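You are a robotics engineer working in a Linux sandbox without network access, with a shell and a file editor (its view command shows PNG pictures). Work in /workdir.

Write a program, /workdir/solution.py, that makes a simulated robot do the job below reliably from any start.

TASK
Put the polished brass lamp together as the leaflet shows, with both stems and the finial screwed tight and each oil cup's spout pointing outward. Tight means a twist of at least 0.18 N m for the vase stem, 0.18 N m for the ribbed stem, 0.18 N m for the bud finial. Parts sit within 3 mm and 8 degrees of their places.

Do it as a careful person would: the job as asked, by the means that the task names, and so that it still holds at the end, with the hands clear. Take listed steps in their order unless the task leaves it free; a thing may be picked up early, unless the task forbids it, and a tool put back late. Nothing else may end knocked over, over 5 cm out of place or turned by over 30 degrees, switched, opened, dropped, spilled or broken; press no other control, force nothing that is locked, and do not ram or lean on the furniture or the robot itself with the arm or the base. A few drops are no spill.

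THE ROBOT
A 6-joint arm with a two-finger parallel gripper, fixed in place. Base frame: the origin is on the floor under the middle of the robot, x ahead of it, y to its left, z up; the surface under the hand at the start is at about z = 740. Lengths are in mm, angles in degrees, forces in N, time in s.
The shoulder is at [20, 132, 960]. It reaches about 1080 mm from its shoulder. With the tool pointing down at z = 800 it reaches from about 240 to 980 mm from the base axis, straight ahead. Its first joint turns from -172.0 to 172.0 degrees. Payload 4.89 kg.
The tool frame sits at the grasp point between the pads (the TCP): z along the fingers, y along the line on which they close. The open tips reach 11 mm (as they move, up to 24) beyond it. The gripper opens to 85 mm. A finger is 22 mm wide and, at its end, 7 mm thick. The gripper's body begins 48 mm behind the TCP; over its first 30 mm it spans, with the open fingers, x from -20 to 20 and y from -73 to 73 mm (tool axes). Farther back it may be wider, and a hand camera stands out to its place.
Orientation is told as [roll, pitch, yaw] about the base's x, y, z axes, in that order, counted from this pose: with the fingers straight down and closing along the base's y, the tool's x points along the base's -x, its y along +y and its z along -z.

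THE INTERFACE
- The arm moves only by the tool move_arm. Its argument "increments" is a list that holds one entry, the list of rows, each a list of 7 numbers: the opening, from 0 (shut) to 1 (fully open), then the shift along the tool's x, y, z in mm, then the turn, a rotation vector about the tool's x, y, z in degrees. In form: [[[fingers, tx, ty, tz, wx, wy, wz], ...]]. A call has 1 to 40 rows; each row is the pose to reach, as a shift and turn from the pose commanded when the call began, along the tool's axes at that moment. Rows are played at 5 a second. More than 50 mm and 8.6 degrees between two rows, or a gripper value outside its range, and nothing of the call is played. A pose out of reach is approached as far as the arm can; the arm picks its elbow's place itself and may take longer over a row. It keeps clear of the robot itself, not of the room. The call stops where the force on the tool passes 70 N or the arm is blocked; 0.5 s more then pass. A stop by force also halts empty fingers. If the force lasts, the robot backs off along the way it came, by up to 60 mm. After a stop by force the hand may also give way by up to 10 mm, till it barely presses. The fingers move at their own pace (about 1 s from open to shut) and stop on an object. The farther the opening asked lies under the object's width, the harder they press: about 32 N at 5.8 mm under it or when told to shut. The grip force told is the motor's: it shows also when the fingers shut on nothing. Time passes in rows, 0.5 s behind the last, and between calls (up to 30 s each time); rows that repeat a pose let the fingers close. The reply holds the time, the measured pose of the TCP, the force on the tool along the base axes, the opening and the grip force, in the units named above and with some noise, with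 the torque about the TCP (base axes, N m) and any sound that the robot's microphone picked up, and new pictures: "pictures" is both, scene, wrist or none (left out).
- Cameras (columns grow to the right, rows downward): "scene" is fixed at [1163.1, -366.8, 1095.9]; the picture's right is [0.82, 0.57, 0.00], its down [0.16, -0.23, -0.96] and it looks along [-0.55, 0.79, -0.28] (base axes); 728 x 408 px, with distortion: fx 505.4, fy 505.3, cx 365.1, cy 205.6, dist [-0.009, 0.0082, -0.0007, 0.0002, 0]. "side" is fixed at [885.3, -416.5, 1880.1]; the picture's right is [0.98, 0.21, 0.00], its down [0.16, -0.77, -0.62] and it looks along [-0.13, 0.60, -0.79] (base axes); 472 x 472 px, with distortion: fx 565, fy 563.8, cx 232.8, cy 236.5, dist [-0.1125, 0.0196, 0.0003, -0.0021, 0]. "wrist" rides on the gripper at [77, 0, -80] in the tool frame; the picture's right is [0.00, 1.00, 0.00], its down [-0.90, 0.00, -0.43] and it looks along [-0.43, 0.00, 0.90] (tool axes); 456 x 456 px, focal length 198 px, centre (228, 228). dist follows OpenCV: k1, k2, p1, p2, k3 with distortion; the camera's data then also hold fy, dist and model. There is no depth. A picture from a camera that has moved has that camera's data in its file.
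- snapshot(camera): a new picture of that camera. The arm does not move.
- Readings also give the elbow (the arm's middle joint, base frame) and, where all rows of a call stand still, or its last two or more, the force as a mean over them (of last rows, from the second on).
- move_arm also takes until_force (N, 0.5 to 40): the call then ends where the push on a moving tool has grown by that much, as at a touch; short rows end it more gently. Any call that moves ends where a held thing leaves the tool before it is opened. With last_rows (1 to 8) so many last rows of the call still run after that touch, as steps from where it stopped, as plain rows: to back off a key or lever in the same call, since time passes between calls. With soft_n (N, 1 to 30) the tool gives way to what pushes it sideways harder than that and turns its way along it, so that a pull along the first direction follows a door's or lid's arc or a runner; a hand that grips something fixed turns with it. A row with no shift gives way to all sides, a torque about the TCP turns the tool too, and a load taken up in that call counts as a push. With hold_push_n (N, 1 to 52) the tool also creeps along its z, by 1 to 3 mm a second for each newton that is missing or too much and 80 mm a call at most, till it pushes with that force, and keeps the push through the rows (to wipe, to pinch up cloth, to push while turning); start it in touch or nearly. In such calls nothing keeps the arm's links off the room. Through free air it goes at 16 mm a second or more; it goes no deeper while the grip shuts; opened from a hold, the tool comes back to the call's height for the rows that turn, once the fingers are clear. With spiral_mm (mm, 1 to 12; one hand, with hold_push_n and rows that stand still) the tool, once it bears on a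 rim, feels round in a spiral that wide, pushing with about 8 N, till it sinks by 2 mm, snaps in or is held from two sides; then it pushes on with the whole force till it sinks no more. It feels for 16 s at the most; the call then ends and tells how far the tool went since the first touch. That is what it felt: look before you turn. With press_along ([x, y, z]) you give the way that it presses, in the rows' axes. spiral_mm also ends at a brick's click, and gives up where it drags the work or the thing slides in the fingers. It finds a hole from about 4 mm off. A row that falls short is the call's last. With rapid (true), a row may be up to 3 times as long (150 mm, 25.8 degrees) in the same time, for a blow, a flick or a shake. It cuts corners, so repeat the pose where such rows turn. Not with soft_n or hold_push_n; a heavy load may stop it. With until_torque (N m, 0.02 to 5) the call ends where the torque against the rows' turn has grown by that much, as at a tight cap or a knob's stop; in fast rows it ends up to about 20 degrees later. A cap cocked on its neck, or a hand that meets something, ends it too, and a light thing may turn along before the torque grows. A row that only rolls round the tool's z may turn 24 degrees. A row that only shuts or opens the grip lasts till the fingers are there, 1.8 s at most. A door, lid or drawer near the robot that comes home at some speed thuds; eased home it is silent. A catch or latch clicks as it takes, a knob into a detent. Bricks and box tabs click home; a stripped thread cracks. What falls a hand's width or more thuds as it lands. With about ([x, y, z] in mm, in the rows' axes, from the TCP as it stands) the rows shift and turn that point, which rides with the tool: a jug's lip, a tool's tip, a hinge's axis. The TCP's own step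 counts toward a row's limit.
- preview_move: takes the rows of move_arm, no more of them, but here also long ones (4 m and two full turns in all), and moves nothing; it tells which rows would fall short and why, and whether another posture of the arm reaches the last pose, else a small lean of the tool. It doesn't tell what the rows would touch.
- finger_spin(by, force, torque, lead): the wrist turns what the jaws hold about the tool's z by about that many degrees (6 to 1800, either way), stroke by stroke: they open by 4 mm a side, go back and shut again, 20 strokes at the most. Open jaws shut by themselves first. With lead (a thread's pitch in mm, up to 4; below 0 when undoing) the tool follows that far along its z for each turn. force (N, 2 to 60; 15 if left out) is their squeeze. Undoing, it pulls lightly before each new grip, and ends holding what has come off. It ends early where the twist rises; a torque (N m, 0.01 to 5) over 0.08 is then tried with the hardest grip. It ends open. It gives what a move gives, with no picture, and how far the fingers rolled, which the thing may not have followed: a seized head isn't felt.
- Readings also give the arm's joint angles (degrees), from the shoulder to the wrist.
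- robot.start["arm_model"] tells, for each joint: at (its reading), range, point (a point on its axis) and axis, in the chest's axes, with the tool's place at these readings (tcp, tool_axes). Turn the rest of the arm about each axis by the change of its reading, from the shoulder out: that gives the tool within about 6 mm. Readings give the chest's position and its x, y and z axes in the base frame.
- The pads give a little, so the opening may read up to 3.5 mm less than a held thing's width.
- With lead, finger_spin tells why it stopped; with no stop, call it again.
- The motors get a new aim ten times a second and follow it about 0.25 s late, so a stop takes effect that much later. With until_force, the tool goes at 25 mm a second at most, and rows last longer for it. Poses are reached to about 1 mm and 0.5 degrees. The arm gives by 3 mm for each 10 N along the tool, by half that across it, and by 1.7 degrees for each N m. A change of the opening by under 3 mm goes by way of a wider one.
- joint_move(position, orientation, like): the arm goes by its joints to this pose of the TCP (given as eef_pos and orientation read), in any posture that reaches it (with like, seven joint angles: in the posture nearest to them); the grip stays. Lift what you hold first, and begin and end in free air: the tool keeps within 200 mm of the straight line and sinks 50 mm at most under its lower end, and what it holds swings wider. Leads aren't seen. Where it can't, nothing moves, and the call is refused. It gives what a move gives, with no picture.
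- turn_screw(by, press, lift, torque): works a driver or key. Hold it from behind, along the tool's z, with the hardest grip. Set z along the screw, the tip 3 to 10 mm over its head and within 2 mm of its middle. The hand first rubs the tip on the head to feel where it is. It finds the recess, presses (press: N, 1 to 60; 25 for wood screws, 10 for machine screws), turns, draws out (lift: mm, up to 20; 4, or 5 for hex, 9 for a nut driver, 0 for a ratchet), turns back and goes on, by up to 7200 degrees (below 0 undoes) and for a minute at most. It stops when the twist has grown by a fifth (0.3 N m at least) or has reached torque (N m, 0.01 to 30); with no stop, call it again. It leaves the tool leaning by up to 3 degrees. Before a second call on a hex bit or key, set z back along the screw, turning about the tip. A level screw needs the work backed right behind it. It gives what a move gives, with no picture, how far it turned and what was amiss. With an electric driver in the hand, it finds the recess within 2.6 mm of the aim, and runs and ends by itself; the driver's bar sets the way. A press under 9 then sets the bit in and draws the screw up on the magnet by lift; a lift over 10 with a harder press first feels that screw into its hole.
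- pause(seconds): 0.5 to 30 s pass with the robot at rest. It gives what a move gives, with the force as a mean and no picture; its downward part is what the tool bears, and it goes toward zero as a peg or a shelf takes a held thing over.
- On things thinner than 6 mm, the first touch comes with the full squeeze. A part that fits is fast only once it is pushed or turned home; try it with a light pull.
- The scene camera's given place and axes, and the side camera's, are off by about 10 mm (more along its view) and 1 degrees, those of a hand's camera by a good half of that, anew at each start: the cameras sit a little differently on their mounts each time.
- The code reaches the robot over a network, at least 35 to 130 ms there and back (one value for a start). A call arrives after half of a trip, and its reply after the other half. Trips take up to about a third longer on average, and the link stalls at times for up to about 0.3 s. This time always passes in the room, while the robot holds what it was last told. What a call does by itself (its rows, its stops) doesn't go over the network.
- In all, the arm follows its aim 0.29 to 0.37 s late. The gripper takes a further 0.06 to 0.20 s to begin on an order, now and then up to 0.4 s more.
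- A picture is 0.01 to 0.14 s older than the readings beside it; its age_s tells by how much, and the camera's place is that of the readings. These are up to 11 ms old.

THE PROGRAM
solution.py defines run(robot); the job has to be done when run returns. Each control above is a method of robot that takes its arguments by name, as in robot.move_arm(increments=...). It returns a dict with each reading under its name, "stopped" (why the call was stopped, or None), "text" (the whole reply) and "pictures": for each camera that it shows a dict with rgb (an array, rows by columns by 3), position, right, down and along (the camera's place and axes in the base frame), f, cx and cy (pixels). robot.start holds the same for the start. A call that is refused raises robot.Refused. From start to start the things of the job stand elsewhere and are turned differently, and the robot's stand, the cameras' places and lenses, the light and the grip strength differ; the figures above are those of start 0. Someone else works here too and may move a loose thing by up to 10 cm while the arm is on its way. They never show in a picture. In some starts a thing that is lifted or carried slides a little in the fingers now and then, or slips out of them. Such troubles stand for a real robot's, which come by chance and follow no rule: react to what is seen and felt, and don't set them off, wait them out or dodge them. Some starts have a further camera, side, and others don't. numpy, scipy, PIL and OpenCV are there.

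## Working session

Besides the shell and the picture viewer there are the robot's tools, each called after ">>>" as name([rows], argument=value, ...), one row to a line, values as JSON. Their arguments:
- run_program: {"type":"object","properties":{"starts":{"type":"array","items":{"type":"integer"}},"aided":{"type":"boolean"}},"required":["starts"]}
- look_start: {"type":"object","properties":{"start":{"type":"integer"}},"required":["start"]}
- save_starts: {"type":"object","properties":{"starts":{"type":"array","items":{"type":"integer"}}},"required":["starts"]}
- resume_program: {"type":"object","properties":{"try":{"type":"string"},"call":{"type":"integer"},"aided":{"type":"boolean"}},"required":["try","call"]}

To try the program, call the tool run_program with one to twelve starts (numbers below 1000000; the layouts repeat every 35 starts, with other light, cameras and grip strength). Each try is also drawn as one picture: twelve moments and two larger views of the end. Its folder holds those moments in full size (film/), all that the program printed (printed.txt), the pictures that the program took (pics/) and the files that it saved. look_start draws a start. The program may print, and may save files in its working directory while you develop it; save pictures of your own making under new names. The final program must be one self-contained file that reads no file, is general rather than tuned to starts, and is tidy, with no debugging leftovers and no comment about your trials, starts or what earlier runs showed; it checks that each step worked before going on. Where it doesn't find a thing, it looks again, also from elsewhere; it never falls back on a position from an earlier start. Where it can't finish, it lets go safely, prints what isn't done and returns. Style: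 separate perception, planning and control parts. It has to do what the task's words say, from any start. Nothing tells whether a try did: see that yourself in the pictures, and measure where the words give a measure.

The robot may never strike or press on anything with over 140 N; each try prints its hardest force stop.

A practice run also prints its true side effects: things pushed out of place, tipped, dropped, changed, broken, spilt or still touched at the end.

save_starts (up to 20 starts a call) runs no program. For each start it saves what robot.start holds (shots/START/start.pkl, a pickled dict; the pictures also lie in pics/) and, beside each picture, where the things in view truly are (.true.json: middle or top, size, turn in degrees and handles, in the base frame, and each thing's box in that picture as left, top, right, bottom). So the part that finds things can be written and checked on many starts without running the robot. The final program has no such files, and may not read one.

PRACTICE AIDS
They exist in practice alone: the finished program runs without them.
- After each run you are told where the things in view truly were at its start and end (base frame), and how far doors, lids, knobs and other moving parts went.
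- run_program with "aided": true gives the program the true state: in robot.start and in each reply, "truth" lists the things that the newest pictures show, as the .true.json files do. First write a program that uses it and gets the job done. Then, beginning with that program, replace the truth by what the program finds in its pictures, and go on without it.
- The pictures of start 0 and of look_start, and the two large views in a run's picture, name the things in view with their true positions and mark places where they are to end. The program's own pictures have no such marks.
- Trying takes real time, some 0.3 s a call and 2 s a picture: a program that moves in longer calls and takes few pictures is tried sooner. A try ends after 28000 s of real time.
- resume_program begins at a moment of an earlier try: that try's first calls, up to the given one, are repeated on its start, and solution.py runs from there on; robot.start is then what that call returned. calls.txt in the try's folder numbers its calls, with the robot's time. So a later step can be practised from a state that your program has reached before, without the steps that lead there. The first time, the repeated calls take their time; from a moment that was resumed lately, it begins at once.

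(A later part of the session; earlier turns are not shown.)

```bash
cd /workdir && cat src/10_perception.py
```

```text
# ======================================================================================
# Perception
# ======================================================================================

def disc(radius):
    return cv2.getStructuringElement(cv2.MORPH_ELLIPSE, (2 * radius + 1, 2 * radius + 1))


def grown(mask, radius):
    return cv2.dilate(mask.astype(np.uint8), disc(radius)) > 0


def sample(image, pixels):
    pixels = pixels.astype(np.float32)
    return cv2.remap(image, pixels[..., 0], pixels[..., 1], cv2.INTER_LINEAR,
                     borderMode=cv2.BORDER_REPLICATE)


class View:
    """A picture of the hand camera. mount corrects the camera's stated place and axes."""

    def __init__(self, picture, hand, opening, mount):
        self.hand, self.opening = hand, opening
        left, _, right = np.linalg.svd(np.array([picture[k] for k in ("right", "down", "along")]).T)
        self.stated = Pose(np.array(picture["position"], float), left @ right)
        self.focal = picture["f"]
        self.centre = np.array([picture["cx"], picture["cy"]]) - 0.5
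        self.image = picture["rgb"].astype(np.float32)
        self.size = np.array(self.image.shape[1::-1])
        red, green, blue = np.moveaxis(cv2.GaussianBlur(self.image, (0, 0), 0.6), -1, 0)
        self.yellow = (red + green - 2 * blue) / (red + green + 2 * blue + 16)
        self.brass = np.maximum(np.clip((self.yellow - 0.12) / 0.3, 0, 1),
                                np.clip((red - 190) / 40, 0, 1))
        self.cloth = ((green - red) / (green + red + 20) > 0.06) & (self.yellow < 0.12)
        self.set_mount(mount)

    def set_mount(self, mount):
        self.camera = self.stated.then(Pose(mount[:3], rotation(mount[3:])))
        hand = self.silhouette([self.hand.apply(piece) for piece in hand_pieces(self.opening)])
        self.blind = grown(hand, 3 if mount.any() else 16)

    def depth(self, points):
        return (points - self.camera.p) @ self.camera.R[:, 2]

    def project(self, points):
        local = (points - self.camera.p) @ self.camera.R
        return local[..., :2] / np.maximum(local[..., 2:], 5.0) * self.focal + self.centre

    def on_level(self, pixels, z):
        """Where the rays through these pixels meet the level z (far away if they don't)."""
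        rays = np.concatenate([(pixels - self.centre) / self.focal,
                               np.ones_like(pixels[..., :1])], -1) @ self.camera.R.T
        return self.camera.p + rays * (z - self.camera.p[2]) / np.minimum(rays[..., 2:], -1e-2)

    def lookup(self, mask, pixels, border=0):
        """The mask's values at these pixels, False outside the picture."""
        inside = ((pixels > border) & (pixels < self.size - 1 - border)).all(-1)
        index = np.where(inside[..., None], np.round(pixels), 0).astype(int)
        return inside & mask[index[..., 1], index[..., 0]]

    def scale(self, point):
        """Millimetres per pixel at that point."""
        return max(self.depth(point), 5.0) / self.focal

    def silhouette(self, pieces, zoom=1):
        mask = np.zeros(self.size[::-1] * zoom, np.uint8)
        for piece in pieces:
            hull = cv2.convexHull(np.clip(self.project(piece), -4e3, 4e3).astype(np.float32))
            cv2.fillConvexPoly(mask, np.round(hull * zoom * 16).astype(np.int32), 1, shift=4)
        return mask > 0

    def cover(self, parts, margin):
        """The pixels that these parts take up."""
        return grown(self.silhouette([piece for part in parts if self.depth(part.pose.p) > 20
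                                      for piece in part.pieces()]), margin)

    def outline(self, pieces):
        """Points on the rim of the pieces' silhouette, with their outward normals in the picture."""
        points, normals = [], []
        for piece in pieces:
            pixels = self.project(piece)
            start = cv2.convexHull(pixels.astype(np.float32), returnPoints=False)[:, 0]
            end = np.roll(start, -1)
            side = pixels[end] - pixels[start]
            length = np.hypot(*side.T) + 1e-9
            run = np.r_[0, np.cumsum(length)]
            marks = np.arange(0.75, min(run[-1], 3000), 1.5)
            k = np.searchsorted(run, marks) - 1
            share = ((marks - run[k]) / length[k])[:, None]
            points.append(piece[start[k]] * (1 - share) + piece[end[k]] * share)
            normals.append(np.c_[side[k, 1], -side[k, 0]] / length[k, None])
        points, normals = np.concatenate(points), np.concatenate(normals)
        beyond = np.round((self.project(points) + 0.55 * normals) * 3).astype(int)
        inside = ((beyond >= 0) & (beyond < self.size * 3)).all(1)
        inside[inside] = ~self.silhouette(pieces, 3)[beyond[inside, 1], beyond[inside, 0]]
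        return points[inside], normals[inside]

    def edge_offsets(self, pixels, normals, reach):
        """How far along each normal brass ends, in pixels, and whether such an edge was found."""
        steps = np.arange(-reach - 3, reach + 3.01, 0.25)
        probes = pixels[:, None] + normals[:, None] * steps[:, None]
        rows = np.arange(len(pixels))[:, None]
        total = np.cumsum(sample(self.brass, probes), 1)
        drop = (2 * total[:, 12:-12] - total[:, :-24] - total[:, 24:]) / 12
        coarse = np.argmax(drop - 0.1 * np.abs(steps[12:-12]) / reach, 1)[:, None]
        colours = sample(self.image, probes)
        slope = np.pad(np.linalg.norm(colours[:, 4:] - colours[:, :-4], axis=2), ((0, 0), (2, 2)))
        near = np.arange(-7, 6)
        peak = np.argmax(slope[rows, coarse + 12 + near] * np.exp(-((near + 1) / 6.8) ** 2), 1)
        around = coarse + 12 + near[peak][:, None] + np.arange(-4, 5)
        weight = slope[rows, around]
        weight = np.maximum(weight - 0.5 * weight.max(1, keepdims=True), 0) + 1e-9
        return (weight * steps[around]).sum(1) / weight.sum(1), drop[rows, coarse][:, 0] > 0.45


def edge_terms(view, pieces, hidden, pivot, reach):
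    """Offsets between the model's outline and the picture's edges, and their gradients.

    The gradients are for a shift (mm) and a turn (degrees) of the model about the pivot,
    and for the same of the camera on its mount. Also gives the count of points tried.
    """
    points, normals = view.outline(pieces)
    pixels = view.project(points)
    clear = view.lookup(~hidden, pixels, 4) & view.lookup(~hidden, pixels + 3 * normals)
    if not clear.any():
        return np.zeros(0), np.zeros((0, 12)), 0
    points, normals, pixels = points[clear], normals[clear], pixels[clear]
    offsets, found = view.edge_offsets(pixels, normals, reach)
    local = (points - view.camera.p) @ view.camera.R
    slope = np.c_[normals, -(normals * local[:, :2]).sum(1) / local[:, 2]] * view.focal / local[:, 2:]
    shift = slope @ view.camera.R.T
    gradient = np.c_[shift, np.radians(np.cross(points - pivot, shift)),
                     -slope, -np.radians(np.cross(local, slope))]
    return offsets[found], gradient[found], len(points)


class Fit(NamedTuple):
    pose: Pose
    support: float   # the share of the visible outline that lies on an edge
    count: int       # the points of the outline that were visible
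    mount: np.ndarray


def fit_outline(part, views, others=(), reaches=(10, 5, 3, 2, 2), freedom=None, mount=None):
    """Moves the part's model until its outline lies on the edges in the views.

    freedom holds, as columns, the expected spread of shift and turn; by default the part
    slides and turns on its level. With a mount given, that is fitted too.
    """
    if freedom is None:
        freedom = np.diag([30, 30, 0, 0, 0, 40 if part.kind.period else 0])
    basis = np.zeros((12, freedom.shape[1] + 6))
    basis[:6, :-6] = freedom
    if mount is not None:
        basis[6:, -6:] = np.diag([6, 6, 6, 0.7, 0.7, 0.7])
    hidden = [view.blind | view.cover(others, 2) for view in views]
    pose, moved = part.pose, np.zeros(basis.shape[1])
    for reach in (*reaches, None):
        model = Part(part.kind, pose)
        terms = [edge_terms(view, model.pieces(), mask, model.middle(), reach or 2)
                 for view, mask in zip(views, hidden)]
        offsets = np.concatenate([term[0] for term in terms])
        count = sum(term[2] for term in terms)
        if reach is None:
            return Fit(pose, np.sum(np.abs(offsets) < 1.0) / max(count, 1), count, mount)
        gradient = np.concatenate([term[1] for term in terms]) @ basis
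        weighted = gradient / (1 + (offsets[:, None] / max(0.5, reach / 2.5)) ** 2)
        step = np.linalg.solve(weighted.T @ gradient + np.eye(len(moved)),
                               weighted.T @ offsets - moved)
        moved += step
        change = basis @ step
        turn = rotation(change[3:6])
        pose = Pose(model.middle() + change[:3] + turn @ (pose.p - model.middle()), turn @ pose.R)
        if mount is not None:
            mount = mount + change[6:]
            for view in views:
                view.set_mount(mount)


class TableMap:
    """Where the green table top is, and where the leaflet stands on it."""
    CELL, SPAN = 5.0, 1400.0

    def __init__(self):
        axis = np.arange(-self.SPAN, self.SPAN + 1, self.CELL)
        self.cells = np.stack([*np.meshgrid(axis, axis), np.full((len(axis),) * 2, TABLE)], -1)
        self.cloth = np.zeros(self.cells.shape[:2], bool)
        self.inset = np.zeros(self.cells.shape[:2], np.float32)
        self.leaflet = None

    def add(self, view):
        near = (view.depth(self.cells) > 50) & (flat_distance(self.cells, view.camera.p) < 900)
        cloth = cv2.morphologyEx((view.cloth & ~view.blind).astype(np.uint8), cv2.MORPH_OPEN, disc(2))
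        self.cloth |= near & view.lookup(cloth > 0, view.project(self.cells))

    def top(self):
        """The largest stretch of cloth."""
        labels, _ = ndimage.label(self.cloth)
        return self.cloth & (labels == np.argmax(np.bincount(labels[self.cloth], minlength=2)))

    def finish(self):
        top = self.top()
        if top.sum() * self.CELL ** 2 < 1e5:
            raise Setback("the table was not seen")
        area = np.zeros(top.shape, np.uint8)
        cv2.fillConvexPoly(area, cv2.convexHull(cv2.findNonZero(top.astype(np.uint8))), 1)
        self.inset = cv2.distanceTransform(area, cv2.DIST_L2, 5) * self.CELL
        self.leaflet = self.find_leaflet(top.astype(np.float32))

    def find_leaflet(self, top):
        """The leaflet's lower edge is a straight notch of its width in the cloth."""
        half, middle = int(Leaflet.HALF_WIDTH / self.CELL), (len(top) - 1) / 2
        notch = np.zeros((2 * half + 21, 17), np.float32)
        notch[10:-10, 4:8] = 1 / notch[10:-10, 4:8].size
        notch[10:-10, 9:] = -2 / notch[10:-10, 9:].size
        notch[:8, 9:14] = notch[-8:, 9:14] = 0.5 / 40
        best, outward = (0.0, None), bearing(self.cells[top > 0].mean(0))
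        for yaw in outward + np.arange(-70, 70.1, 1.5):
            turned = cv2.warpAffine(top, cv2.getRotationMatrix2D((middle, middle), yaw, 1), top.shape)
            _, score, _, (column, row) = cv2.minMaxLoc(cv2.filter2D(turned, -1, notch))
            if score > best[0]:
                best = score, Pose.upright(rotation(UP * yaw) @ self.cells[row, column], yaw)
        if best[0] < 1.25:
            raise Setback("the leaflet was not found")
        return Leaflet(best[1])

    def edge_distance(self, points):
        """How far inside the table's edge these points are."""
        index = np.clip(np.round((points[..., :2] + self.SPAN) / self.CELL), 0, len(self.inset) - 1)
        return self.inset[index[..., 1].astype(int), index[..., 0].astype(int)]

    def backdrop(self, view):
        """The pixels whose rays end on the open table."""
        pixels = np.stack(np.meshgrid(*map(np.arange, view.size)), -1).astype(float)
        ground = view.on_level(pixels, TABLE)
        return ((self.edge_distance(ground) > 10) & (flat_distance(ground, view.camera.p) < 700)
                & ~view.silhouette([self.leaflet.corners(10)]))


class Blob(NamedTuple):
    view: View
    mask: np.ndarray
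    place: np.ndarray
    area: float
    whole: bool


def find_blobs(view, table, known, margin=5):
    """Patches of brass on the table that the known parts do not explain."""
    usable = table.backdrop(view) & ~view.blind & ~view.cover(known, margin)
    edge = ~ndimage.binary_erosion(usable, iterations=2)
    labels, count = ndimage.label((view.brass > 0.5) & usable, np.ones((3, 3)))
    blobs = []
    for label in np.flatnonzero(np.bincount(labels.ravel())[1:] >= 25) + 1:
        mask = ndimage.binary_fill_holes(labels == label)
        place = view.on_level(np.argwhere(mask).mean(0)[::-1], TABLE + 14)
        area = mask.sum() * view.scale(place) ** 2
        if area > 250 and np.percentile(view.yellow[mask], 90) > 0.36:
            blobs.append(Blob(view, mask, place, area, (mask & edge).sum() < 0.03 * mask.sum()))
    return blobs


def overlap(first, second):
    return (first & second).sum() / max((first | second).sum(), 1)


def centred_on(part, blob):
    """The part slid over the table until its silhouette has the blob's centroid."""
    view, aim = blob.view, np.argwhere(blob.mask).mean(0)[::-1]
    shape = view.silhouette(part.pieces())
    if not shape.any():
        return part
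    ends = view.on_level(np.array([aim, np.argwhere(shape).mean(0)[::-1]]), part.middle()[2])
    return Part(part.kind, Pose(part.pose.p + ends[0] - ends[1], part.pose.R))


def match_blob(kind, blob):
    """The pose in which a part of this kind best fills the blob, or None if it can't."""
    def filling(part):
        return overlap(blob.view.silhouette(part.pieces()), blob.mask)

    part = centred_on(Part(kind, Pose.upright(blob.place)), blob)
    if not 0.55 < blob.view.silhouette(part.pieces()).sum() / blob.mask.sum() < 1.8:
        return None
    yaws = np.linspace(0, kind.period, 12 if kind.period else 1, endpoint=False)
    part = max((centred_on(Part(kind, Pose.upright(part.pose.p, yaw)), blob) for yaw in yaws), key=filling)
    return part if filling(part) > 0.45 else None


def agreement(part, views, others=()):
    """How well the part's silhouette matches the brass around it, over all views that show it."""
    scores, weights = [], []
    for view in views:
        if view.depth(part.middle()) < 40 or not view.lookup(~view.blind, view.project(part.middle()), 5):
            continue
        scale = view.scale(part.middle())
        shape = view.silhouette(part.pieces())
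        window = grown(shape, int(np.clip(8 / scale, 3, 14))) & ~view.blind & ~view.cover(others, 1)
        if (shape & window).sum() > 0.4 * shape.sum():
            scores.append(overlap(shape & window, (view.brass > 0.5) & window))
            weights.append(1 / scale)
    return np.average(scores, weights=weights) if scores else 0.0


def guess_parts(view, table, wanted, known):
    """For each near blob in the view, the parts of the wanted kinds that it might be."""
    guesses = [match_blob(kind, blob) for blob in find_blobs(view, table, known)
               if view.scale(blob.place) < 1.8 for kind in dict.fromkeys(wanted)]
    return [Part(part.kind, fit_outline(part, [view], known, reaches=(4, 2)).pose)
            for part in guesses if part is not None]


def choose_parts(guesses, views, wanted, known):
    """The guesses that agree best with the views, no more of a kind than are wanted."""
    parts, wanted = [], list(wanted)
    scored = sorted(((agreement(part, views, known), part) for part in guesses), key=lambda guess: -guess[0])
    for score, part in scored:
        apart = all(flat_distance(part.pose.p, other.pose.p) > 0.7 * (part.kind.radius + other.kind.radius)
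                    for other in parts)
        if score > 0.6 and apart and part.kind in wanted:
            wanted.remove(part.kind)
            parts.append(part)
    return parts


def fit_mount(place, views):
    """The correction of the camera's mount, from views of the foot or the drip plate at place."""
    fits = []
    for kind in (FOOT, PLATE):
        for view in views:
            view.set_mount(np.zeros(6))
        fits.append(fit_outline(Part(kind, Pose.upright(place)), views, mount=np.zeros(6),
                                reaches=(24, 16, 10, 6, 3, 2, 2, 2)))
    best = max(fits, key=lambda fit: fit.support)
    if best.support < 0.7:
        raise Setback("the hand camera could not be calibrated")
    return best
```

```bash
cd /workdir && cat src/20_planning.py
```

```text
# ======================================================================================
# Planning
# ======================================================================================

SHOULDER = np.array([60.0, 0.0, 960.0])
UPPER_ARM, FOREARM, SIDE_STEP, WRIST, TOOL = 425.0, 392.0, 134.0, 100.0, 242.0
ROLL_LIMIT = 168.0
LEAST_BEND = 14.0       # of the elbow, to keep off the stretched arm
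LAMP_REACH = 832.0      # the farthest that the lamp may stand from the first joint
JAW_ROOM = 13.0         # how much wider than a part the fingers open
HOVER = 14.0            # the gap kept over what is approached


def arm_axes(place, axis):
    """The wrist point from the shoulder, the arm plane's normal, and the fifth joint's axis."""
    wrist = place - TOOL * axis - SHOULDER
    span = np.maximum(np.linalg.norm(wrist[..., :2], axis=-1), SIDE_STEP)
    normal = heading(bearing(wrist) - np.degrees(np.arcsin(SIDE_STEP / span)) + 90)
    return wrist, normal, unit(np.cross(axis, normal))


def tool_pose(place, axis, roll):
    """The pose with the fingers along axis and the last joint at roll."""
    inward = -arm_axes(place, axis)[2]
    roll = np.radians(roll)[..., None]
    x = inward * np.cos(roll) + np.cross(axis, inward) * np.sin(roll)
    return Pose(place, np.stack([x, np.cross(axis, x), np.broadcast_to(axis, x.shape)], -1))


def roll_of(pose):
    x, axis = pose.R[..., 0], pose.R[..., 2]
    inward = -arm_axes(pose.p, axis)[2]
    return np.degrees(np.arctan2((x * np.cross(axis, inward)).sum(-1), (x * inward).sum(-1)))


def arm_links(pose):
    """Centres of balls that enclose the arm's links, and the bend of its elbow."""
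    wrist, normal, outward = arm_axes(pose.p, pose.R[..., 2])
    knee = wrist - WRIST * outward
    end = knee - SIDE_STEP * normal
    span = np.linalg.norm(end, axis=-1, keepdims=True)
    cosine = (span ** 2 - UPPER_ARM ** 2 - FOREARM ** 2) / (2 * UPPER_ARM * FOREARM)
    along = np.minimum((span ** 2 + UPPER_ARM ** 2 - FOREARM ** 2) / (2 * span), UPPER_ARM)
    elbow = (end * along + np.cross(end, normal) * np.sqrt(UPPER_ARM ** 2 - along ** 2)) / span
    balls = [wrist, (wrist + knee) / 2, knee, (knee + end) / 2]
    balls += [end + (elbow - end) * share for share in np.linspace(0, 1, 8)]
    balls += [elbow * share + SIDE_STEP * normal for share in np.linspace(0.5, 1, 5)]
    return np.stack(balls, -2) + SHOULDER, np.degrees(np.arccos(np.clip(cosine[..., 0], -1, 1)))


def reachable(pose, slack=0.0):
    bend = arm_links(pose)[1]
    return (bend > LEAST_BEND - slack) & (bend < 155) & (np.abs(roll_of(pose)) < ROLL_LIMIT + slack)


def hand_balls(opening):
    """Balls (x, y, z, radius) in the tool frame: those of the fingertips, and the others."""
    gap, tip = opening / 2, tip_reach(opening)
    pads = [(x, side * (gap + 4), tip - back, 4.5)
            for side in (-1, 1) for x in (-7.5, 0, 7.5) for back in (4, 12, 20)]
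    body = [(x, side * (gap + out), tip - back, radius) for side in (-1, 1) for x in (-5, 5)
            for out, back, radius in ((7, 30, 9), (14, 46, 14))]
    body += [(0, y, -68, 23) for y in (-54, -27, 0, 27, 54)]
    body += [(0, y, -100, 36) for y in (-28, 28)] + [(0, 0, z, 45) for z in (-140, -190)]
    body += [(84, 0, -94, 25), (50, 0, -115, 22)]
    return np.array(pads, float), np.array(body, float)


class Room:
    """The obstacles for one move: parts as upright cylinders, the leaflet and the table.

    unknown is the height up to which the table may bear parts that have not been found yet.
    """

    def __init__(self, parts, leaflet, unknown=0.0):
        self.columns = np.array([column for part in parts for column in part.columns()]
                                + [(0, 0, 1e4, TABLE + unknown if unknown else 0)], float)
        self.leaflet = leaflet

    def distance(self, points):
        beside = flat_distance(points[..., None, :], self.columns) - self.columns[:, 2]
        above = points[..., None, 2] - self.columns[:, 3]
        gap = (np.hypot(np.maximum(beside, 0), np.maximum(above, 0))
               + np.minimum(np.maximum(beside, above), 0)).min(-1)
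        return gap if self.leaflet is None else np.minimum(gap, self.leaflet.distance(points))

    def clearance(self, pose, opening, load=None):
        """The least gap between the room and the robot with its load, for each pose."""
        pads, body = hand_balls(opening)
        links = arm_links(pose)[0]
        centres = np.concatenate([pose.apply(body[:, :3]), links], -2)
        radii = np.r_[body[:, 3], np.full(links.shape[-2], 54.0)]
        gap = np.minimum((np.minimum(self.distance(centres), centres[..., 2] - TABLE + 6) - radii).min(-1),
                         (self.distance(pose.apply(pads[:, :3])) - pads[:, 3]).min(-1))
        if load is not None:
            base, radius = pose.then(load.pose).p, load.kind.radius
            beside = flat_distance(base[..., None, :], self.columns) - self.columns[:, 2] - radius
            gap = np.minimum(gap, np.maximum(beside, base[..., None, 2] - self.columns[:, 3]).min(-1))
            gap = np.minimum(gap, self.leaflet.distance(base + UP * 10) - 0.87 * radius)
        return gap


def between(start, goal, step, turn_step):
    """Poses on the straight way to goal; the last joint turns the way that stays in its range."""
    first, last = roll_of(start), roll_of(goal)
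    turn = Rotation.from_matrix(goal.R @ start.R.T).as_rotvec(degrees=True)
    lean = np.degrees(np.linalg.norm(goal.R[:, 2] - start.R[:, 2]))
    swing = abs(wrap(bearing(goal.p - SHOULDER) - bearing(start.p - SHOULDER)))
    count = int(max(np.linalg.norm(goal.p - start.p) / step, np.linalg.norm(turn) / turn_step,
                    np.hypot(abs(last - first) + 1.2 * swing, lean) / turn_step)) + 1
    share = np.arange(1, count + 1)[:, None] / count
    direct = Pose(start.p + (goal.p - start.p) * share, rotation(turn * share) @ start.R)
    rolls = np.r_[first, roll_of(direct)]
    if np.abs(np.diff(rolls)).max() < 30 and np.abs(rolls).max() < ROLL_LIMIT + 4:
        return direct
    return tool_pose(direct.p, unit(start.R[:, 2] + (goal.R[:, 2] - start.R[:, 2]) * share),
                     first + (last - first) * share[:, 0])


def pulled_in(pose, height, span):
    """The pose at this height, and at most this far from the first joint."""
    offset = (pose.p - SHOULDER) * [1, 1, 0]
    place = SHOULDER + offset * min(1.0, span / np.linalg.norm(offset))
    return tool_pose(np.array([place[0], place[1], height]), pose.R[:, 2], roll_of(pose))


def straight_up(pose, height):
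    """The poses over this one, 4 mm apart, as far as that height and the arm's reach allow."""
    heights = np.linspace(0, height, int(height / 4) + 2)
    poses = Pose(pose.p + UP * heights[:, None], np.repeat(pose.R[None], len(heights), 0))
    return poses.at(slice(max(np.cumprod(reachable(poses, 4.0)).sum(), 1)))


def plan_route(room, start, goal, opening, load=None):
    """Waypoints of a free way to goal: up, across and down. A load goes round rather than over."""
    ends = room.clearance(stacked([start, goal]), opening, load)
    lowest, across = max(start.p[2], goal.p[2]), np.cross(UP, unit(goal.p - start.p + 1e-6))
    options = itertools.product((0, 15, 30, 50, 75, 110, 150, 200, 260, 330), (2000, 820, 700, 560),
                                (0, -50, 50, -110, 110, -190, 190) if load else (0,))
    options = sorted(options, key=lambda o: o[0] + 0.5 * max(1000 - o[1], 0) + 0.25 * abs(o[2]))
    for margin in (12.0, 5.0):
        for extra, span, detour in options:
            height = lowest + extra
            way = [start, straight_up(start, height - start.p[2]).at(-1), pulled_in(start, height, span),
                   pulled_in(goal, height, span), straight_up(goal, height - goal.p[2]).at(-1), goal]
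            if detour:
                cruise = between(way[2], way[3], 8.0, 4.0)
                middle = cruise.at(len(cruise.p) // 2)
                way.insert(3, Pose(middle.p + across * detour, middle.R))
            way = [start] + [b for a, b in zip(way, way[1:])
                             if np.abs(a.p - b.p).max() > 0.01 or np.abs(a.R - b.R).max() > 1e-4]
            legs = [between(a, b, 8.0, 4.0) for a, b in zip(way, way[1:])] or [stacked([goal])]
            path = Pose(*map(np.concatenate, zip(*legs)))
            if not reachable(path, 7.0).all():
                continue
            needed = np.minimum(ends[0] + 0.15 * flat_distance(path.p, start.p),
                                ends[1] + 0.15 * flat_distance(path.p, goal.p)) - 1.0
            if (room.clearance(path, opening, load) >= np.minimum(needed, margin)).all():
                return way[1:] or [goal]
    raise Setback("no free way for the hand")


def plan_landing(room, table, start, goal, load):
    """A low pose beside the lamp from which the load is raised to goal; None if there is none."""
    low = goal.raised(TABLE + HOVER + 4 - goal.then(load.pose).p[2])
    spans, angles = np.array(list(itertools.product(np.arange(50.0, 260, 15), np.arange(0.0, 360, 15)))).T
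    poses = Pose(low.p + heading(angles) * spans[:, None], np.repeat(low.R[None], len(spans), 0))
    free = ((room.clearance(poses, load.kind.width, load) > 14) & reachable(poses)
            & reachable(poses.raised(goal.p[2] - low.p[2])) & (table.edge_distance(poses.p) > 110))
    cost = np.where(free, spans + 0.35 * flat_distance(poses.p, start.p), np.inf)
    return poses.at(np.argmin(cost)) if free.any() else None


def plan_view(room, hand, lens, target, radius, distance, slant=0.0, roll=None, side=None):
    """A pose from which the hand camera sees the disc about target, unhidden by the fingers.

    lens is a view taken with the hand open. distance and slant (from the vertical) are wishes,
    as are the last joint's roll and the bearing, seen from the target, of the camera's side.
    """
    outward = bearing(target - SHOULDER)
    mounted = lens.hand.inverse().then(lens.camera)
    wanted_roll = roll_of(hand) if roll is None else roll
    wanted_side = outward + 180 if side is None else side
    stretch, lean, around, tilt, rolls = np.array(list(itertools.product(
        (1, 1.25, 1.55, 1.9), slant + np.array([0, 10, 22, 36]), wanted_side + np.arange(0, 360, 45),
        (0, 22, 45), np.r_[np.clip(wanted_roll, -160, 160), np.arange(-160, 161, 40)]))).T
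    cost = (45 * (stretch - 1) + 1.2 * (lean - slant) + 0.25 * tilt
            + (0.04 if roll is None else 0.4) * np.abs(rolls - wanted_roll)
            + (0.01 if side is None else 0.3) * np.abs(wrap(around - wanted_side)))
    eye = target + (distance * stretch)[:, None] * (
        heading(around) * np.sin(np.radians(lean))[:, None] + UP * np.cos(np.radians(lean))[:, None])
    axis = heading(outward) * np.sin(np.radians(tilt))[:, None] - UP * np.cos(np.radians(tilt))[:, None]
    poses = tool_pose(eye, axis, rolls)
    poses = tool_pose(eye - poses.R @ mounted.p, axis, rolls)
    cameras = poses.then(mounted)
    rim = target + heading(np.arange(0, 360, 30)) * (radius + 6)
    local = (rim - cameras.p[:, None]) @ cameras.R
    pixels = local[..., :2] / np.maximum(local[..., 2:], 1) * lens.focal + lens.centre
    tips = poses.p[:, 2] + poses.R[:, 2, 2] * tip_reach(OPEN)
    usable = lens.lookup(~lens.blind, pixels, 8).all(1) & reachable(poses) & (tips > TABLE + 25)
    order = np.flatnonzero(usable)[np.argsort(cost[usable], kind="stable")]
    for batch in np.array_split(order, len(order) // 100 + 1):
        for opening in (OPEN, 30.0):
            batch = batch[room.clearance(poses.at(batch), opening) > 12] if len(batch) else batch
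        if len(batch):
            return poses.at(batch[0])
    raise Setback("no free pose to look from")


class Grasp(NamedTuple):
    pose: Pose
    lift: float     # from the grasp up to where the fingers are over the part
    gap: float


def grasp_pose(part, tilt, direction):
    """The hand on an upright part. The tool's x points along direction, level if tilt is 0.

    With a tilt the fingers lean that way, so the camera is on the upper side. The pads' lowest
    corner is at the kind's tip height, and the part's waist meets the middle of the pads.
    """
    kind, level = part.kind, heading(direction)
    sine, cosine = np.sin(np.radians(tilt)), np.cos(np.radians(tilt))
    axis, x = level * sine - UP * cosine, level * cosine + UP * sine
    tip = min(kind.tip, kind.waist - 9) if tilt and kind.waist > 10 else kind.tip
    rise = kind.waist - tip
    behind = -rise * sine / cosine
    ahead = min(rise * cosine / max(sine, 1e-6), 22 / cosine + behind)
    corner = part.pose.p + UP * tip - level * (behind + ahead) / 2
    place = corner + 11 * x - axis * tip_reach(kind.width)
    return Pose(place, np.stack([x, np.cross(axis, x), axis], -1))


def rate_grasps(room, part, poses):
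    """The gap that each grasp keeps on its way down; negative where it can't be made."""
    lift = part.kind.height - part.kind.tip + HOVER
    gap = np.minimum.reduce([room.clearance(poses.raised(lift * share), part.kind.width + JAW_ROOM)
                             for share in (0, 0.33, 0.67, 1)])
    return np.where(reachable(poses) & reachable(poses.raised(lift + 25), 3), gap, -1.0), lift


def plan_upright_grasp(room, part, hand):
    """A grasp from straight above, as needed to put the part on the lamp; or None."""
    if part.kind is CUP:
        turns = np.arange(-24.0, 24.1, 4.0)
        poses = grasp_pose(part, 0, part.pose.yaw + turns)
        cost = 0.3 * np.abs(turns)
    else:
        poses = grasp_pose(part, 0, np.arange(0.0, 360.0, 10.0))
        cost = 0.01 * np.abs(roll_of(poses) - roll_of(hand)) + 0.02 * np.abs(roll_of(poses))
    gap, lift = rate_grasps(room, part, poses)
    best = np.argmax(np.where(gap > 4, np.minimum(gap, 16) - cost, -1e3))
    return Grasp(poses.at(best), lift, gap[best]) if gap[best] > 4 else None


def plan_any_grasp(room, part):
    """A grasp good enough to set the part down elsewhere, leaning where it must; or None."""
    directions = np.arange(0.0, 360.0, 3.0)
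    best = None
    for tilt in (0, 20, 28, 34, 39, 44, 49, 54):
        if part.kind.height > 50 and 0 < tilt < 34:
            continue
        poses = grasp_pose(part, tilt, directions)
        gap, lift = rate_grasps(room, part, poses)
        score = np.minimum(gap, 12) - 0.12 * tilt + 0.1 * np.minimum(arm_links(poses)[1], 30)
        if part.kind is CUP:
            score -= 0.5 * np.maximum(np.abs(wrap(directions - part.pose.yaw, 180)) - 35, 0)
        score = np.where(gap > 3, score, -1e3)
        k = np.argmax(score)
        if gap[k] > 3 and (best is None or score[k] > best[0]):
            best = score[k], Grasp(poses.at(k), lift, gap[k])


def lamp_before(kind, site):
    """Stand-ins for the lamp as it will be when a part of this kind is fetched."""
    stage = ORDER.index(kind) + (4 if kind is CUP else 0)
    parts = [Part(other, Pose.upright(site, 0, other.seat)) for other in ORDER[:stage] if other is not CUP]
    if CUP in ORDER[:stage]:
        parts += [Part(CUP, Pose.upright(site + heading(angle) * PEG_CIRCLE, 0, CUP.seat))
                  for angle in np.arange(0.0, 360.0, 20.0)]
    return parts


def lamp_site(foot):
    """Where the lamp is built: where its foot stands, or nearer if its top would be out of reach."""
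    offset = (foot.pose.p - SHOULDER) * [1, 1, 0]
    span = np.linalg.norm(offset)
    return foot.pose.p - offset * (span - LAMP_REACH + 3) / span if span > LAMP_REACH + 3 else foot.pose.p


def is_handy(part, others, site, leaflet, hand):
    """Whether the part can be taken from straight above when its turn comes."""
    later = [other for other in others if ORDER.index(other.kind) >= ORDER.index(part.kind)]
    return (flat_distance(part.pose.p, site) > FOOT.radius + part.kind.radius + 12
            and plan_upright_grasp(Room(later + lamp_before(part.kind, site), leaflet), part, hand) is not None)


def plan_parking(table, load, hand, others, site):
    """The pose of the hand that sets its load down at the nearest free and handy spot."""
    kind, held = load.kind, hand.then(load.pose)
    spots = table.cells[::4, ::4].reshape(-1, 3)
    span = flat_distance(spots, SHOULDER)
    spots = spots[(span > 400) & (span < 850) & (table.edge_distance(spots) > kind.radius + 50)
                  & (table.leaflet.distance(spots) > kind.radius + 60)
                  & (flat_distance(spots, site) > kind.radius + 170)]
    room = Room(others, table.leaflet)
    gaps = room.distance(spots + UP) - kind.radius
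    spots = spots[np.argsort(flat_distance(spots, held.p) + 4 * np.maximum(55 - gaps, 0)
                             + 1e4 * (gaps < 25))]
    loose = [other for other in others if other.pose.p[2] < TABLE + 1 and other.kind is not FOOT]
    for spot in spots[:400]:
        swing = bearing(spot - SHOULDER) - bearing(held.p - SHOULDER)
        for turn in (0, -20, 20, -50, 50, -90, 90):
            part = Part(kind, Pose.upright(spot, held.yaw + swing + turn))
            pose = part.pose.then(load.pose.inverse())
            if rate_grasps(room, part, pose)[0] > 10 and is_handy(part, loose, site, table.leaflet, pose):
                return pose
    raise Setback(f"no free spot for the {kind.name}")


def plan_seating(room, load, hand, targets):
    """Of the target poses for the load, the one that suits the arm best, and the hand's pose there."""
    poses = stacked([target.then(load.pose.inverse()) for target in targets])
    over = poses.raised(load.kind.entry - load.kind.seat + HOVER)
    gap = np.where(reachable(poses) & reachable(over, 3), room.clearance(over, load.kind.width + JAW_ROOM), -1)
    best = np.argmax(np.minimum(gap, 8) - 0.005 * np.abs(roll_of(poses) - roll_of(hand)) - 1e3 * (gap < 0))
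    if gap[best] < 0:
        raise Setback(f"the place of the {load.kind.name} is out of reach")
    return targets[best], poses.at(best)
```

```bash
cd /workdir && cat src/30_control.py
```

```text
# ======================================================================================
# Control
# ======================================================================================

FINGERS_DOWN = np.diag([-1.0, 1.0, -1.0])


class Arm:
    """The robot's controls, in poses of the base frame."""

    def __init__(self, robot):
        self.robot = robot
        self.reading = robot.start
        self.aperture = min(self.width, OPEN)

    @property
    def pose(self):
        turn = Rotation.from_euler("xyz", self.reading["orientation"], degrees=True).as_matrix()
        return Pose(np.array(self.reading["eef_pos"], float), turn @ FINGERS_DOWN)

    @property
    def width(self):
        return self.reading["width"]

    @property
    def stopped(self):
        return self.reading["stopped"] or ""

    def call(self, control, **arguments):
        try:
            self.reading = getattr(self.robot, control)(**arguments)
        except self.robot.Refused as refusal:
            raise Setback(f"the robot refused a call: {refusal}") from refusal

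    def play(self, rows, **options):
        rows = [[self.aperture / OPEN, *map(float, row)] for row in rows]
        self.call("move_arm", increments=[rows], **options)

    def follow(self, poses, **options):
        """Plays the poses, one to a row. Returns False if the robot stopped on the way."""
        for first in range(0, len(poses), 40):
            back = self.pose.inverse()
            steps = [back.then(pose) for pose in poses[first:first + 40]]
            self.play([np.r_[step.p, Rotation.from_matrix(step.R).as_rotvec(degrees=True)]
                       for step in steps], **options)
            if self.stopped:
                return False
        return True

    def move(self, *waypoints, step=40.0):
        """Goes through the waypoints, and halts at each so that no corner is cut."""
        poses, start = [], self.pose
        for goal in waypoints:
            leg = between(start, goal, step, 7.0)
            poses += [leg.at(k) for k in range(len(leg.p))] + [goal] * 2
            start = goal
        if not self.follow(poses):
            raise Setback(self.stopped)
        if np.linalg.norm(self.pose.p - start.p) > 8:
            raise Setback("the arm fell short of its aim")

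    def feel(self, goal, force, step):
        """Goes straight to goal. Returns True if it touched something first."""
        leg = between(self.pose, goal, step, 2.0)
        if self.follow([leg.at(k) for k in range(len(leg.p))], until_force=force):
            return False
        if "left the tool" in self.stopped:
            raise Setback(self.stopped)
        return True

    def trim(self, goal, tolerance, tries=6):
        """Repeats a small correction until the hand is close to goal."""
        for _ in range(tries):
            error = self.pose.p - goal.p
            if max(np.hypot(*error[:2]), abs(error[2])) < tolerance:
                return
            self.move(goal)

    def grip(self, aperture):
        """Sets the fingers; 0 squeezes."""
        self.aperture = aperture
        self.play(np.zeros((3, 6)))

    def press_down(self, depth, **options):
        """Creeps along the fingers, by about that depth, until the load bears."""
        self.play(np.zeros((int(depth / 3) + 7, 6)), hold_push_n=6.0, **options)
        if "left the tool" in self.stopped:
            raise Setback(self.stopped)

    def spin(self, angle, torque):
        """Turns what is between the fingers along its thread. Returns the angle rolled."""
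        self.call("finger_spin", by=angle, force=20, torque=torque, lead=PITCH * np.sign(angle))
        self.aperture = self.width
        return abs(self.reading.get("fingers rolled", 0.0))

    def twist(self, readings=6):
        """The mean torque with which the held thing resists a clockwise turn."""
        total = 0.0
        for _ in range(readings):
            self.play(np.zeros((1, 6)))
            total += self.reading["wrist_torque"][2]
        return total / readings

    def roll(self, angle):
        self.play([[0, 0, 0, 0, 0, angle * min(k, 3) / 3] for k in range(1, 5)])

    def picture(self):
        return self.robot.snapshot(camera="wrist")["pictures"]["wrist"]
```

```bash
cd /workdir && cat src/40_job.py
```

```text
# ======================================================================================
# The job
# ======================================================================================

TIGHT = 0.18
SPIN_TORQUE = 0.5   # read while the wrist turns; the twist that stays is about 0.6 of it
MOST_SLIDE = 13.0   # how far a part can slide in the fingers and still be held
MOST_SETBACKS = 25


class Job:
    def __init__(self, robot):
        self.arm = Arm(robot)
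        self.mount = np.zeros(6)
        self.lens = View(robot.start["pictures"]["wrist"], self.arm.pose, self.arm.width, self.mount)
        self.table = TableMap()
        self.loose = []     # parts on the table
        self.lamp = []      # parts in their places, from the foot up
        self.load = None    # the part in the hand, with its pose in the tool frame
        self.surveyed = False
        self.setbacks = 0

    @property
    def remaining(self):
        return list(ORDER[len(self.lamp):])

    @property
    def site(self):
        return lamp_site(self.lamp[0])

    def others(self, part=None):
        return [other for other in self.loose + self.lamp if other is not part]

    def room(self, without=None):
        return Room(self.others(without), self.table.leaflet, 0.0 if self.surveyed else RIBBED.height)

    # ---- moving and looking ----

    def travel(self, goal):
        opening = max(self.arm.width, self.arm.aperture)
        way = plan_route(self.room(), self.arm.pose, goal, opening, self.load)
        self.arm.move(*way, step=30.0 if self.load else 45.0)

    def rise(self):
        """Lifts the hand straight up, and its load with it, until it is clear of all under it."""
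        room, poses = self.room(), straight_up(self.arm.pose, 200.0)
        tips = poses.p + poses.R[..., 2] * tip_reach(self.arm.width)
        clear = np.minimum(room.distance(tips), room.clearance(poses, self.arm.width, self.load)) >= 12
        if not clear[0]:
            self.arm.move(poses.at(np.argmax(clear) if clear.any() else -1), step=14.0)

    def look(self):
        return View(self.arm.picture(), self.arm.pose, self.arm.width, self.mount)

    def look_at(self, target, radius, distance, **wishes):
        self.travel(plan_view(self.room(), self.arm.pose, self.lens, target, radius, distance, **wishes))
        if self.arm.aperture < OPEN:
            self.arm.grip(OPEN)
        return self.look()

    # ---- finding the parts ----

    def sweep(self, roll):
        """Pictures from high up, along the table as far as it goes."""
        views, first = [], bearing(self.arm.pose.p - SHOULDER)
        for angles in (first + np.arange(0, 141, 20), first - np.arange(20, 141, 20)):
            for angle in angles[np.abs(angles) < 150]:
                ahead = self.table.cells[self.table.top()] - SHOULDER
                ahead = ahead[np.abs(wrap(bearing(ahead) - angle)) < 11]
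                if views and np.sum(np.hypot(*ahead[:, :2].T) < 1100) < 200:
                    break
                place = SHOULDER + heading(angle) * 700 + UP * 150
                self.travel(tool_pose(place, -UP, np.array(roll)))
                if self.arm.aperture < OPEN:
                    self.arm.grip(OPEN)
                views.append(self.look())
                self.table.add(views[-1])
        return views

    def calibrate(self, overview):
        """Fits the hand camera's mount to pictures of the foot or the drip plate."""
        discs = [part for view in overview for blob in find_blobs(view, self.table, [])
                 for part in [match_blob(FOOT, blob)]
                 if blob.whole and part is not None and agreement(part, [view]) > 0.7]
        if not discs:
            raise Setback("neither the foot nor the drip plate was seen")
        place = min(discs, key=lambda part: abs(flat_distance(part.pose.p, SHOULDER) - 600)).pose.p
        outward = bearing(place - SHOULDER)
        views = [self.look_at(place, FOOT.radius, distance, slant=slant, roll=roll, side=outward + 180 - roll)
                 for roll, distance, slant in ((120, 225, 20), (60, 320, 0), (0, 225, 20), (0, 215, 0),
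                                               (-120, 225, 20))]
        fit = fit_mount(place, views)
        self.mount = fit.mount
        for view in [self.lens, *overview, *views]:
            view.set_mount(self.mount)
        return views

    def survey(self):
        """Finds the lamp and every part that is not yet in it."""
        overview = self.sweep((90, -90, 45, -45)[self.setbacks % 4])
        if self.table.leaflet is None:
            self.table.finish()
        views = overview + ([] if self.mount.any() else self.calibrate(overview))
        if len(self.lamp) == 1:
            self.loose.append(self.lamp.pop())
        wanted = self.remaining
        self.loose = [part for part in self.loose
                      if agreement(part, views, self.others(part)) > 0.65]
        for part in self.loose:
            wanted.remove(part.kind)
        for slant, side in ((25, None), (5, None), (30, 90), (30, 270)):
            if not wanted:
                break
            known, guesses = self.others(), []
            hints = [blob.place for view in views for blob in find_blobs(view, self.table, known)
                     if view.scale(blob.place) < 2.8]
            while hints:
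                place = min(hints, key=lambda hint: flat_distance(hint, self.arm.pose.p))
                views.append(self.look_at(place, 45, 225, slant=slant,
                                          side=side and side + bearing(place - SHOULDER)))
                guesses += guess_parts(views[-1], self.table, wanted, known)
                sure = [part for part in guesses if agreement(part, views, known) > 0.72]
                hints = [hint for hint in hints if flat_distance(hint, place) > 30
                         and all(flat_distance(hint, part.pose.p) > part.kind.radius + 18 for part in sure)]
            for part in choose_parts(guesses, views, wanted, known):
                wanted.remove(part.kind)
                self.loose.append(part)
        if wanted:
            raise Setback("not found: " + ", ".join(kind.name for kind in wanted))
        self.surveyed = True

    def locate(self, part):
        """Measures a loose part's pose from close above, and makes sure of the room around it."""
        kind, others = part.kind, self.others(part)
        for _ in range(3):
            view = self.look_at(part.pose.p + UP * kind.height / 2, kind.radius + 6,
                                105 + 1.1 * kind.radius + 0.3 * kind.height)
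            found = choose_parts(guess_parts(view, self.table, [kind], others), [view], [kind], others)
            if not found:
                break
            fit = fit_outline(found[0], [view], others)
            shift, part.pose = flat_distance(fit.pose.p, part.pose.p), fit.pose
            if any(flat_distance(blob.place, part.pose.p) < 150
                   for blob in find_blobs(view, self.table, self.others(), 10)):
                raise Setback(f"something has been moved near the {kind.name}")
            if shift < 20 and fit.support > 0.6:
                return
        raise Setback(f"the {kind.name} is not where it was")

    # ---- handling ----

    def close_on(self, part, grasp):
        """Lowers the fingers round the part and shuts them."""
        arm, kind = self.arm, part.kind
        arm.grip(kind.width + JAW_ROOM)
        self.travel(grasp.pose.raised(grasp.lift))
        fit = fit_outline(part, [self.look()], self.others(part), reaches=(6, 3, 2))
        if fit.support < 0.4 or flat_distance(fit.pose.p, part.pose.p) > 3:
            raise Setback(f"the {kind.name} is not under the hand")
        if arm.feel(grasp.pose, 4.0, 4.0) and arm.pose.p[2] > grasp.pose.p[2] + 2.5:
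            raise Setback(f"the hand met something on its way to the {kind.name}")
        arm.trim(grasp.pose, 0.6)
        arm.grip(0.0)
        if not -3.5 < arm.width - kind.width < 2.5:
            raise Setback(f"the fingers did not close properly on the {kind.name}")

    def pick(self, part, grasp):
        self.close_on(part, grasp)
        held = self.arm.pose.inverse().then(part.pose)
        self.load = Part(part.kind, Pose(held.p * [1, 0, 1], held.R))
        self.loose.remove(part)
        self.arm.move(self.arm.pose.raised(12), step=6.0)

    def held(self):
        return Part(self.load.kind, self.arm.pose.then(self.load.pose))

    def release(self):
        self.arm.grip(self.load.kind.width + JAW_ROOM)
        self.load = None

    def set_down(self):
        """Puts the load on a free spot of the table that is well within reach."""
        pose = plan_parking(self.table, self.load, self.arm.pose, self.others(), self.site)
        self.travel(pose.raised(HOVER + 6))
        self.arm.feel(pose.raised(-2), 2.0 + 0.03 * self.load.kind.radius, 1.5)
        held = self.held()
        self.loose.append(Part(held.kind, Pose.upright(held.pose.p, held.pose.yaw)))
        self.release()
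        self.rise()

    def bring_in(self, part):
        """Moves a part to where it can be taken from straight above."""
        self.locate(part)
        grasp = plan_any_grasp(self.room(part), part)
        if grasp is None:
            raise Setback(f"the {part.kind.name} cannot be reached")
        self.pick(part, grasp)
        self.set_down()

    def draw_in_foot(self):
        """Slides the foot nearer by its rod, so that the top of the lamp will be in reach."""
        foot = self.lamp[0]
        self.locate(foot)
        shift = self.site - foot.pose.p
        pose = grasp_pose(foot, 0, bearing(shift) + 90)
        self.close_on(foot, Grasp(pose, FOOT.height - FOOT.tip + HOVER, 0.0))
        self.arm.move(Pose(self.arm.pose.p + shift, pose.R), step=3.0)
        foot.pose = Pose.upright(foot.pose.p + shift)
        self.arm.grip(30.0)
        self.rise()
        self.locate(foot)

    # ---- building the lamp ----

    def places(self, kind):
        """The poses in the lamp that a part of this kind may take."""
        site = self.lamp[0].pose.p
        ring = next((part.pose for part in self.lamp if part.kind is RING), None)
        if kind is CUP:
            pegs = [Pose.upright(ring.p + heading(yaw) * PEG_CIRCLE, yaw, CUP.seat)
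                    for yaw in ring.yaw + np.arange(0.0, 360.0, 72.0)]
            pegs = [peg for peg in pegs if all(flat_distance(peg.p, part.pose.p) > 20 for part in self.lamp)]
            return sorted(pegs, key=lambda peg: -flat_distance(peg.p, SHOULDER))
        first = {RING: bearing(arm_axes(site, -UP)[2]) + 180, BOWL: ring and ring.yaw + 4}.get(kind, 0.0)
        return [Pose.upright(site, first + yaw, kind.seat) for yaw in np.arange(0.0, 360.0, kind.period or 10.0)]

    def insert(self):
        """Lowers the load onto its rod or peg until it bears, and returns its place.

        A part that has slid in the fingers bears early, so the depth alone may not tell whether
        it is on the rod. The hand then feels round, until it sinks or is held from two sides.
        """
        arm, kind = self.arm, self.load.kind
        place, pose = plan_seating(self.room(), self.load, arm.pose, self.places(kind))
        above = kind.entry - kind.seat
        depth = above - (THREAD if kind.screwed else 0.0)
        landing = plan_landing(self.room(), self.table, arm.pose, pose.raised(above + HOVER), self.load)
        if landing is not None:
            self.travel(landing)
        self.travel(pose.raised(above + HOVER))
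        if not arm.feel(pose.raised(above + 3), 3.0, 3.0):
            arm.trim(pose.raised(above + 3), 0.5)
        arm.press_down(depth + 3)
        if arm.pose.p[2] > pose.p[2] + above - 2.0:
            arm.press_down(depth, spiral_mm=4.0)
            if not arm.stopped:
                raise Setback(f"the hole of the {kind.name} was not found")
        proud = arm.pose.p[2] - (pose.p[2] + above - depth)
        if proud > 2.0:
            arm.press_down(proud)
            proud = arm.pose.p[2] - (pose.p[2] + above - depth)
        if not -2.5 < proud < MOST_SLIDE:
            raise Setback(f"the {kind.name} did not come to its seat")
        return place, proud

    def tighten(self, kind):
        """Screws down the part between the fingers, and feels that it is tight."""
        arm, rolled = self.arm, 0.0
        for _ in range(4):
            rolled += arm.spin(1800, SPIN_TORQUE)
            if arm.stopped:
                break
        arm.grip(0.0)
        arm.roll(5.0)
        twist = arm.twist(8)
        print("TIGHT", kind.name, rolled, twist, arm.reading["gripper_force"])
        arm.grip(kind.width + JAW_ROOM)

    def measure_lamp(self):
        """Follows the foot, which may have shifted under the work."""
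        foot = self.lamp[0]
        view = self.look_at(foot.pose.p + UP * 20, FOOT.radius + 10, 240, slant=35)
        fit = fit_outline(foot, [view], self.others(foot))
        if fit.support < 0.6 or fit.count < 40:
            raise Setback("the lamp was not seen in its place")
        shift = fit.pose.p - foot.pose.p
        for part in self.lamp:
            part.pose = Pose(part.pose.p + shift, part.pose.R)

    def measure_ring(self):
        ring = next(part for part in self.lamp if part.kind is RING)
        view = self.look_at(ring.pose.p, RING.radius + 10, 215)
        fit = fit_outline(ring, [view], self.others(ring), reaches=(14, 8, 5, 3, 2, 2))
        if fit.support < 0.5:
            raise Setback("the ring was not seen in its place")
        ring.pose = fit.pose

    def aim_spout(self, cup):
        """Looks at a cup on its peg, and turns it until its spout points outward."""
        outward = cup.pose.yaw
        for _ in range(4):
            view = self.look_at(cup.pose.p + UP * CUP.height, CUP.radius + 6, 150)
            fit = fit_outline(cup, [view], self.others(cup), reaches=(12, 8, 5, 3, 2, 2))
            print("CUP", fit.support, fit.count, fit.pose.p - cup.pose.p, wrap(fit.pose.yaw - outward))
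            if fit.support < 0.7 or flat_distance(fit.pose.p, cup.pose.p) > 3.5:
                break
            cup.pose = fit.pose
            if abs(wrap(cup.pose.yaw - outward)) < 3.0:
                return
            self.close_on(cup, Grasp(grasp_pose(cup, 0, outward), CUP.height - CUP.tip + HOVER, 0.0))
            self.arm.roll(wrap(cup.pose.yaw - outward))
            self.arm.grip(CUP.width + JAW_ROOM)
            cup.pose = Pose.upright(cup.pose.p, outward, CUP.seat)
            self.rise()
        raise Setback("the oil cup does not sit properly on its peg")

    def add_to_lamp(self, part):
        kind = part.kind
        self.locate(part)
        grasp = plan_upright_grasp(self.room(part), part, self.arm.pose)
        if grasp is None:
            return
        self.pick(part, grasp)
        place, slide = self.insert()
        placed = Part(kind, place)
        self.lamp.append(placed)
        if kind.screwed:
            self.load = None
            if slide > 1.5:
                self.arm.grip(kind.width + JAW_ROOM)
                self.arm.feel(self.arm.pose.raised(-slide), 3.0, 1.0)
            self.tighten(kind)
        else:
            self.release()
        self.rise()
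        if kind is CUP:
            return self.aim_spout(placed)
        self.measure_lamp()
        if kind is RIBBED:
            self.measure_ring()

    def next_step(self):
        hand = self.arm.pose
        if not self.surveyed:
            return self.survey()
        if not self.lamp:
            foot = next(part for part in self.loose if part.kind is FOOT)
            self.locate(foot)
            self.loose.remove(foot)
            return self.lamp.append(foot)
        awkward = [part for part in self.loose
                   if not is_handy(part, [other for other in self.loose if other is not part], self.site,
                                   self.table.leaflet, hand)]
        if awkward:
            return self.bring_in(max(awkward, key=lambda part: getattr(
                plan_any_grasp(self.room(part), part), "gap", -1)))
        if flat_distance(self.site, self.lamp[0].pose.p) > 1:
            return self.draw_in_foot()
        return self.add_to_lamp(min((part for part in self.loose if part.kind is self.remaining[0]),
                                    key=lambda part: abs(wrap(part.pose.yaw - bearing(SHOULDER - part.pose.p)))))

    def recover(self):
        """Frees the hand after a setback; the table is then looked over again."""
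        if self.load and self.arm.width < self.load.kind.width / 3:
            self.load = None
        if self.load:
            self.rise()
            self.set_down()
        elif self.arm.aperture == 0.0:
            self.arm.grip(min(self.arm.width + JAW_ROOM, OPEN))
        self.rise()
        self.surveyed = False
        self.rise()

    def assemble(self):
        step = self.next_step
        while self.remaining and self.setbacks < MOST_SETBACKS:
            try:
                step()
                step = self.next_step
            except Setback as setback:
                print(f"Looking again: {setback}")
                self.setbacks += 1
                step = self.recover


def run(robot):
    job = Job(robot)
    job.assemble()
    if job.remaining:
        print("Not done: " + ", ".join(kind.name for kind in job.remaining))
```

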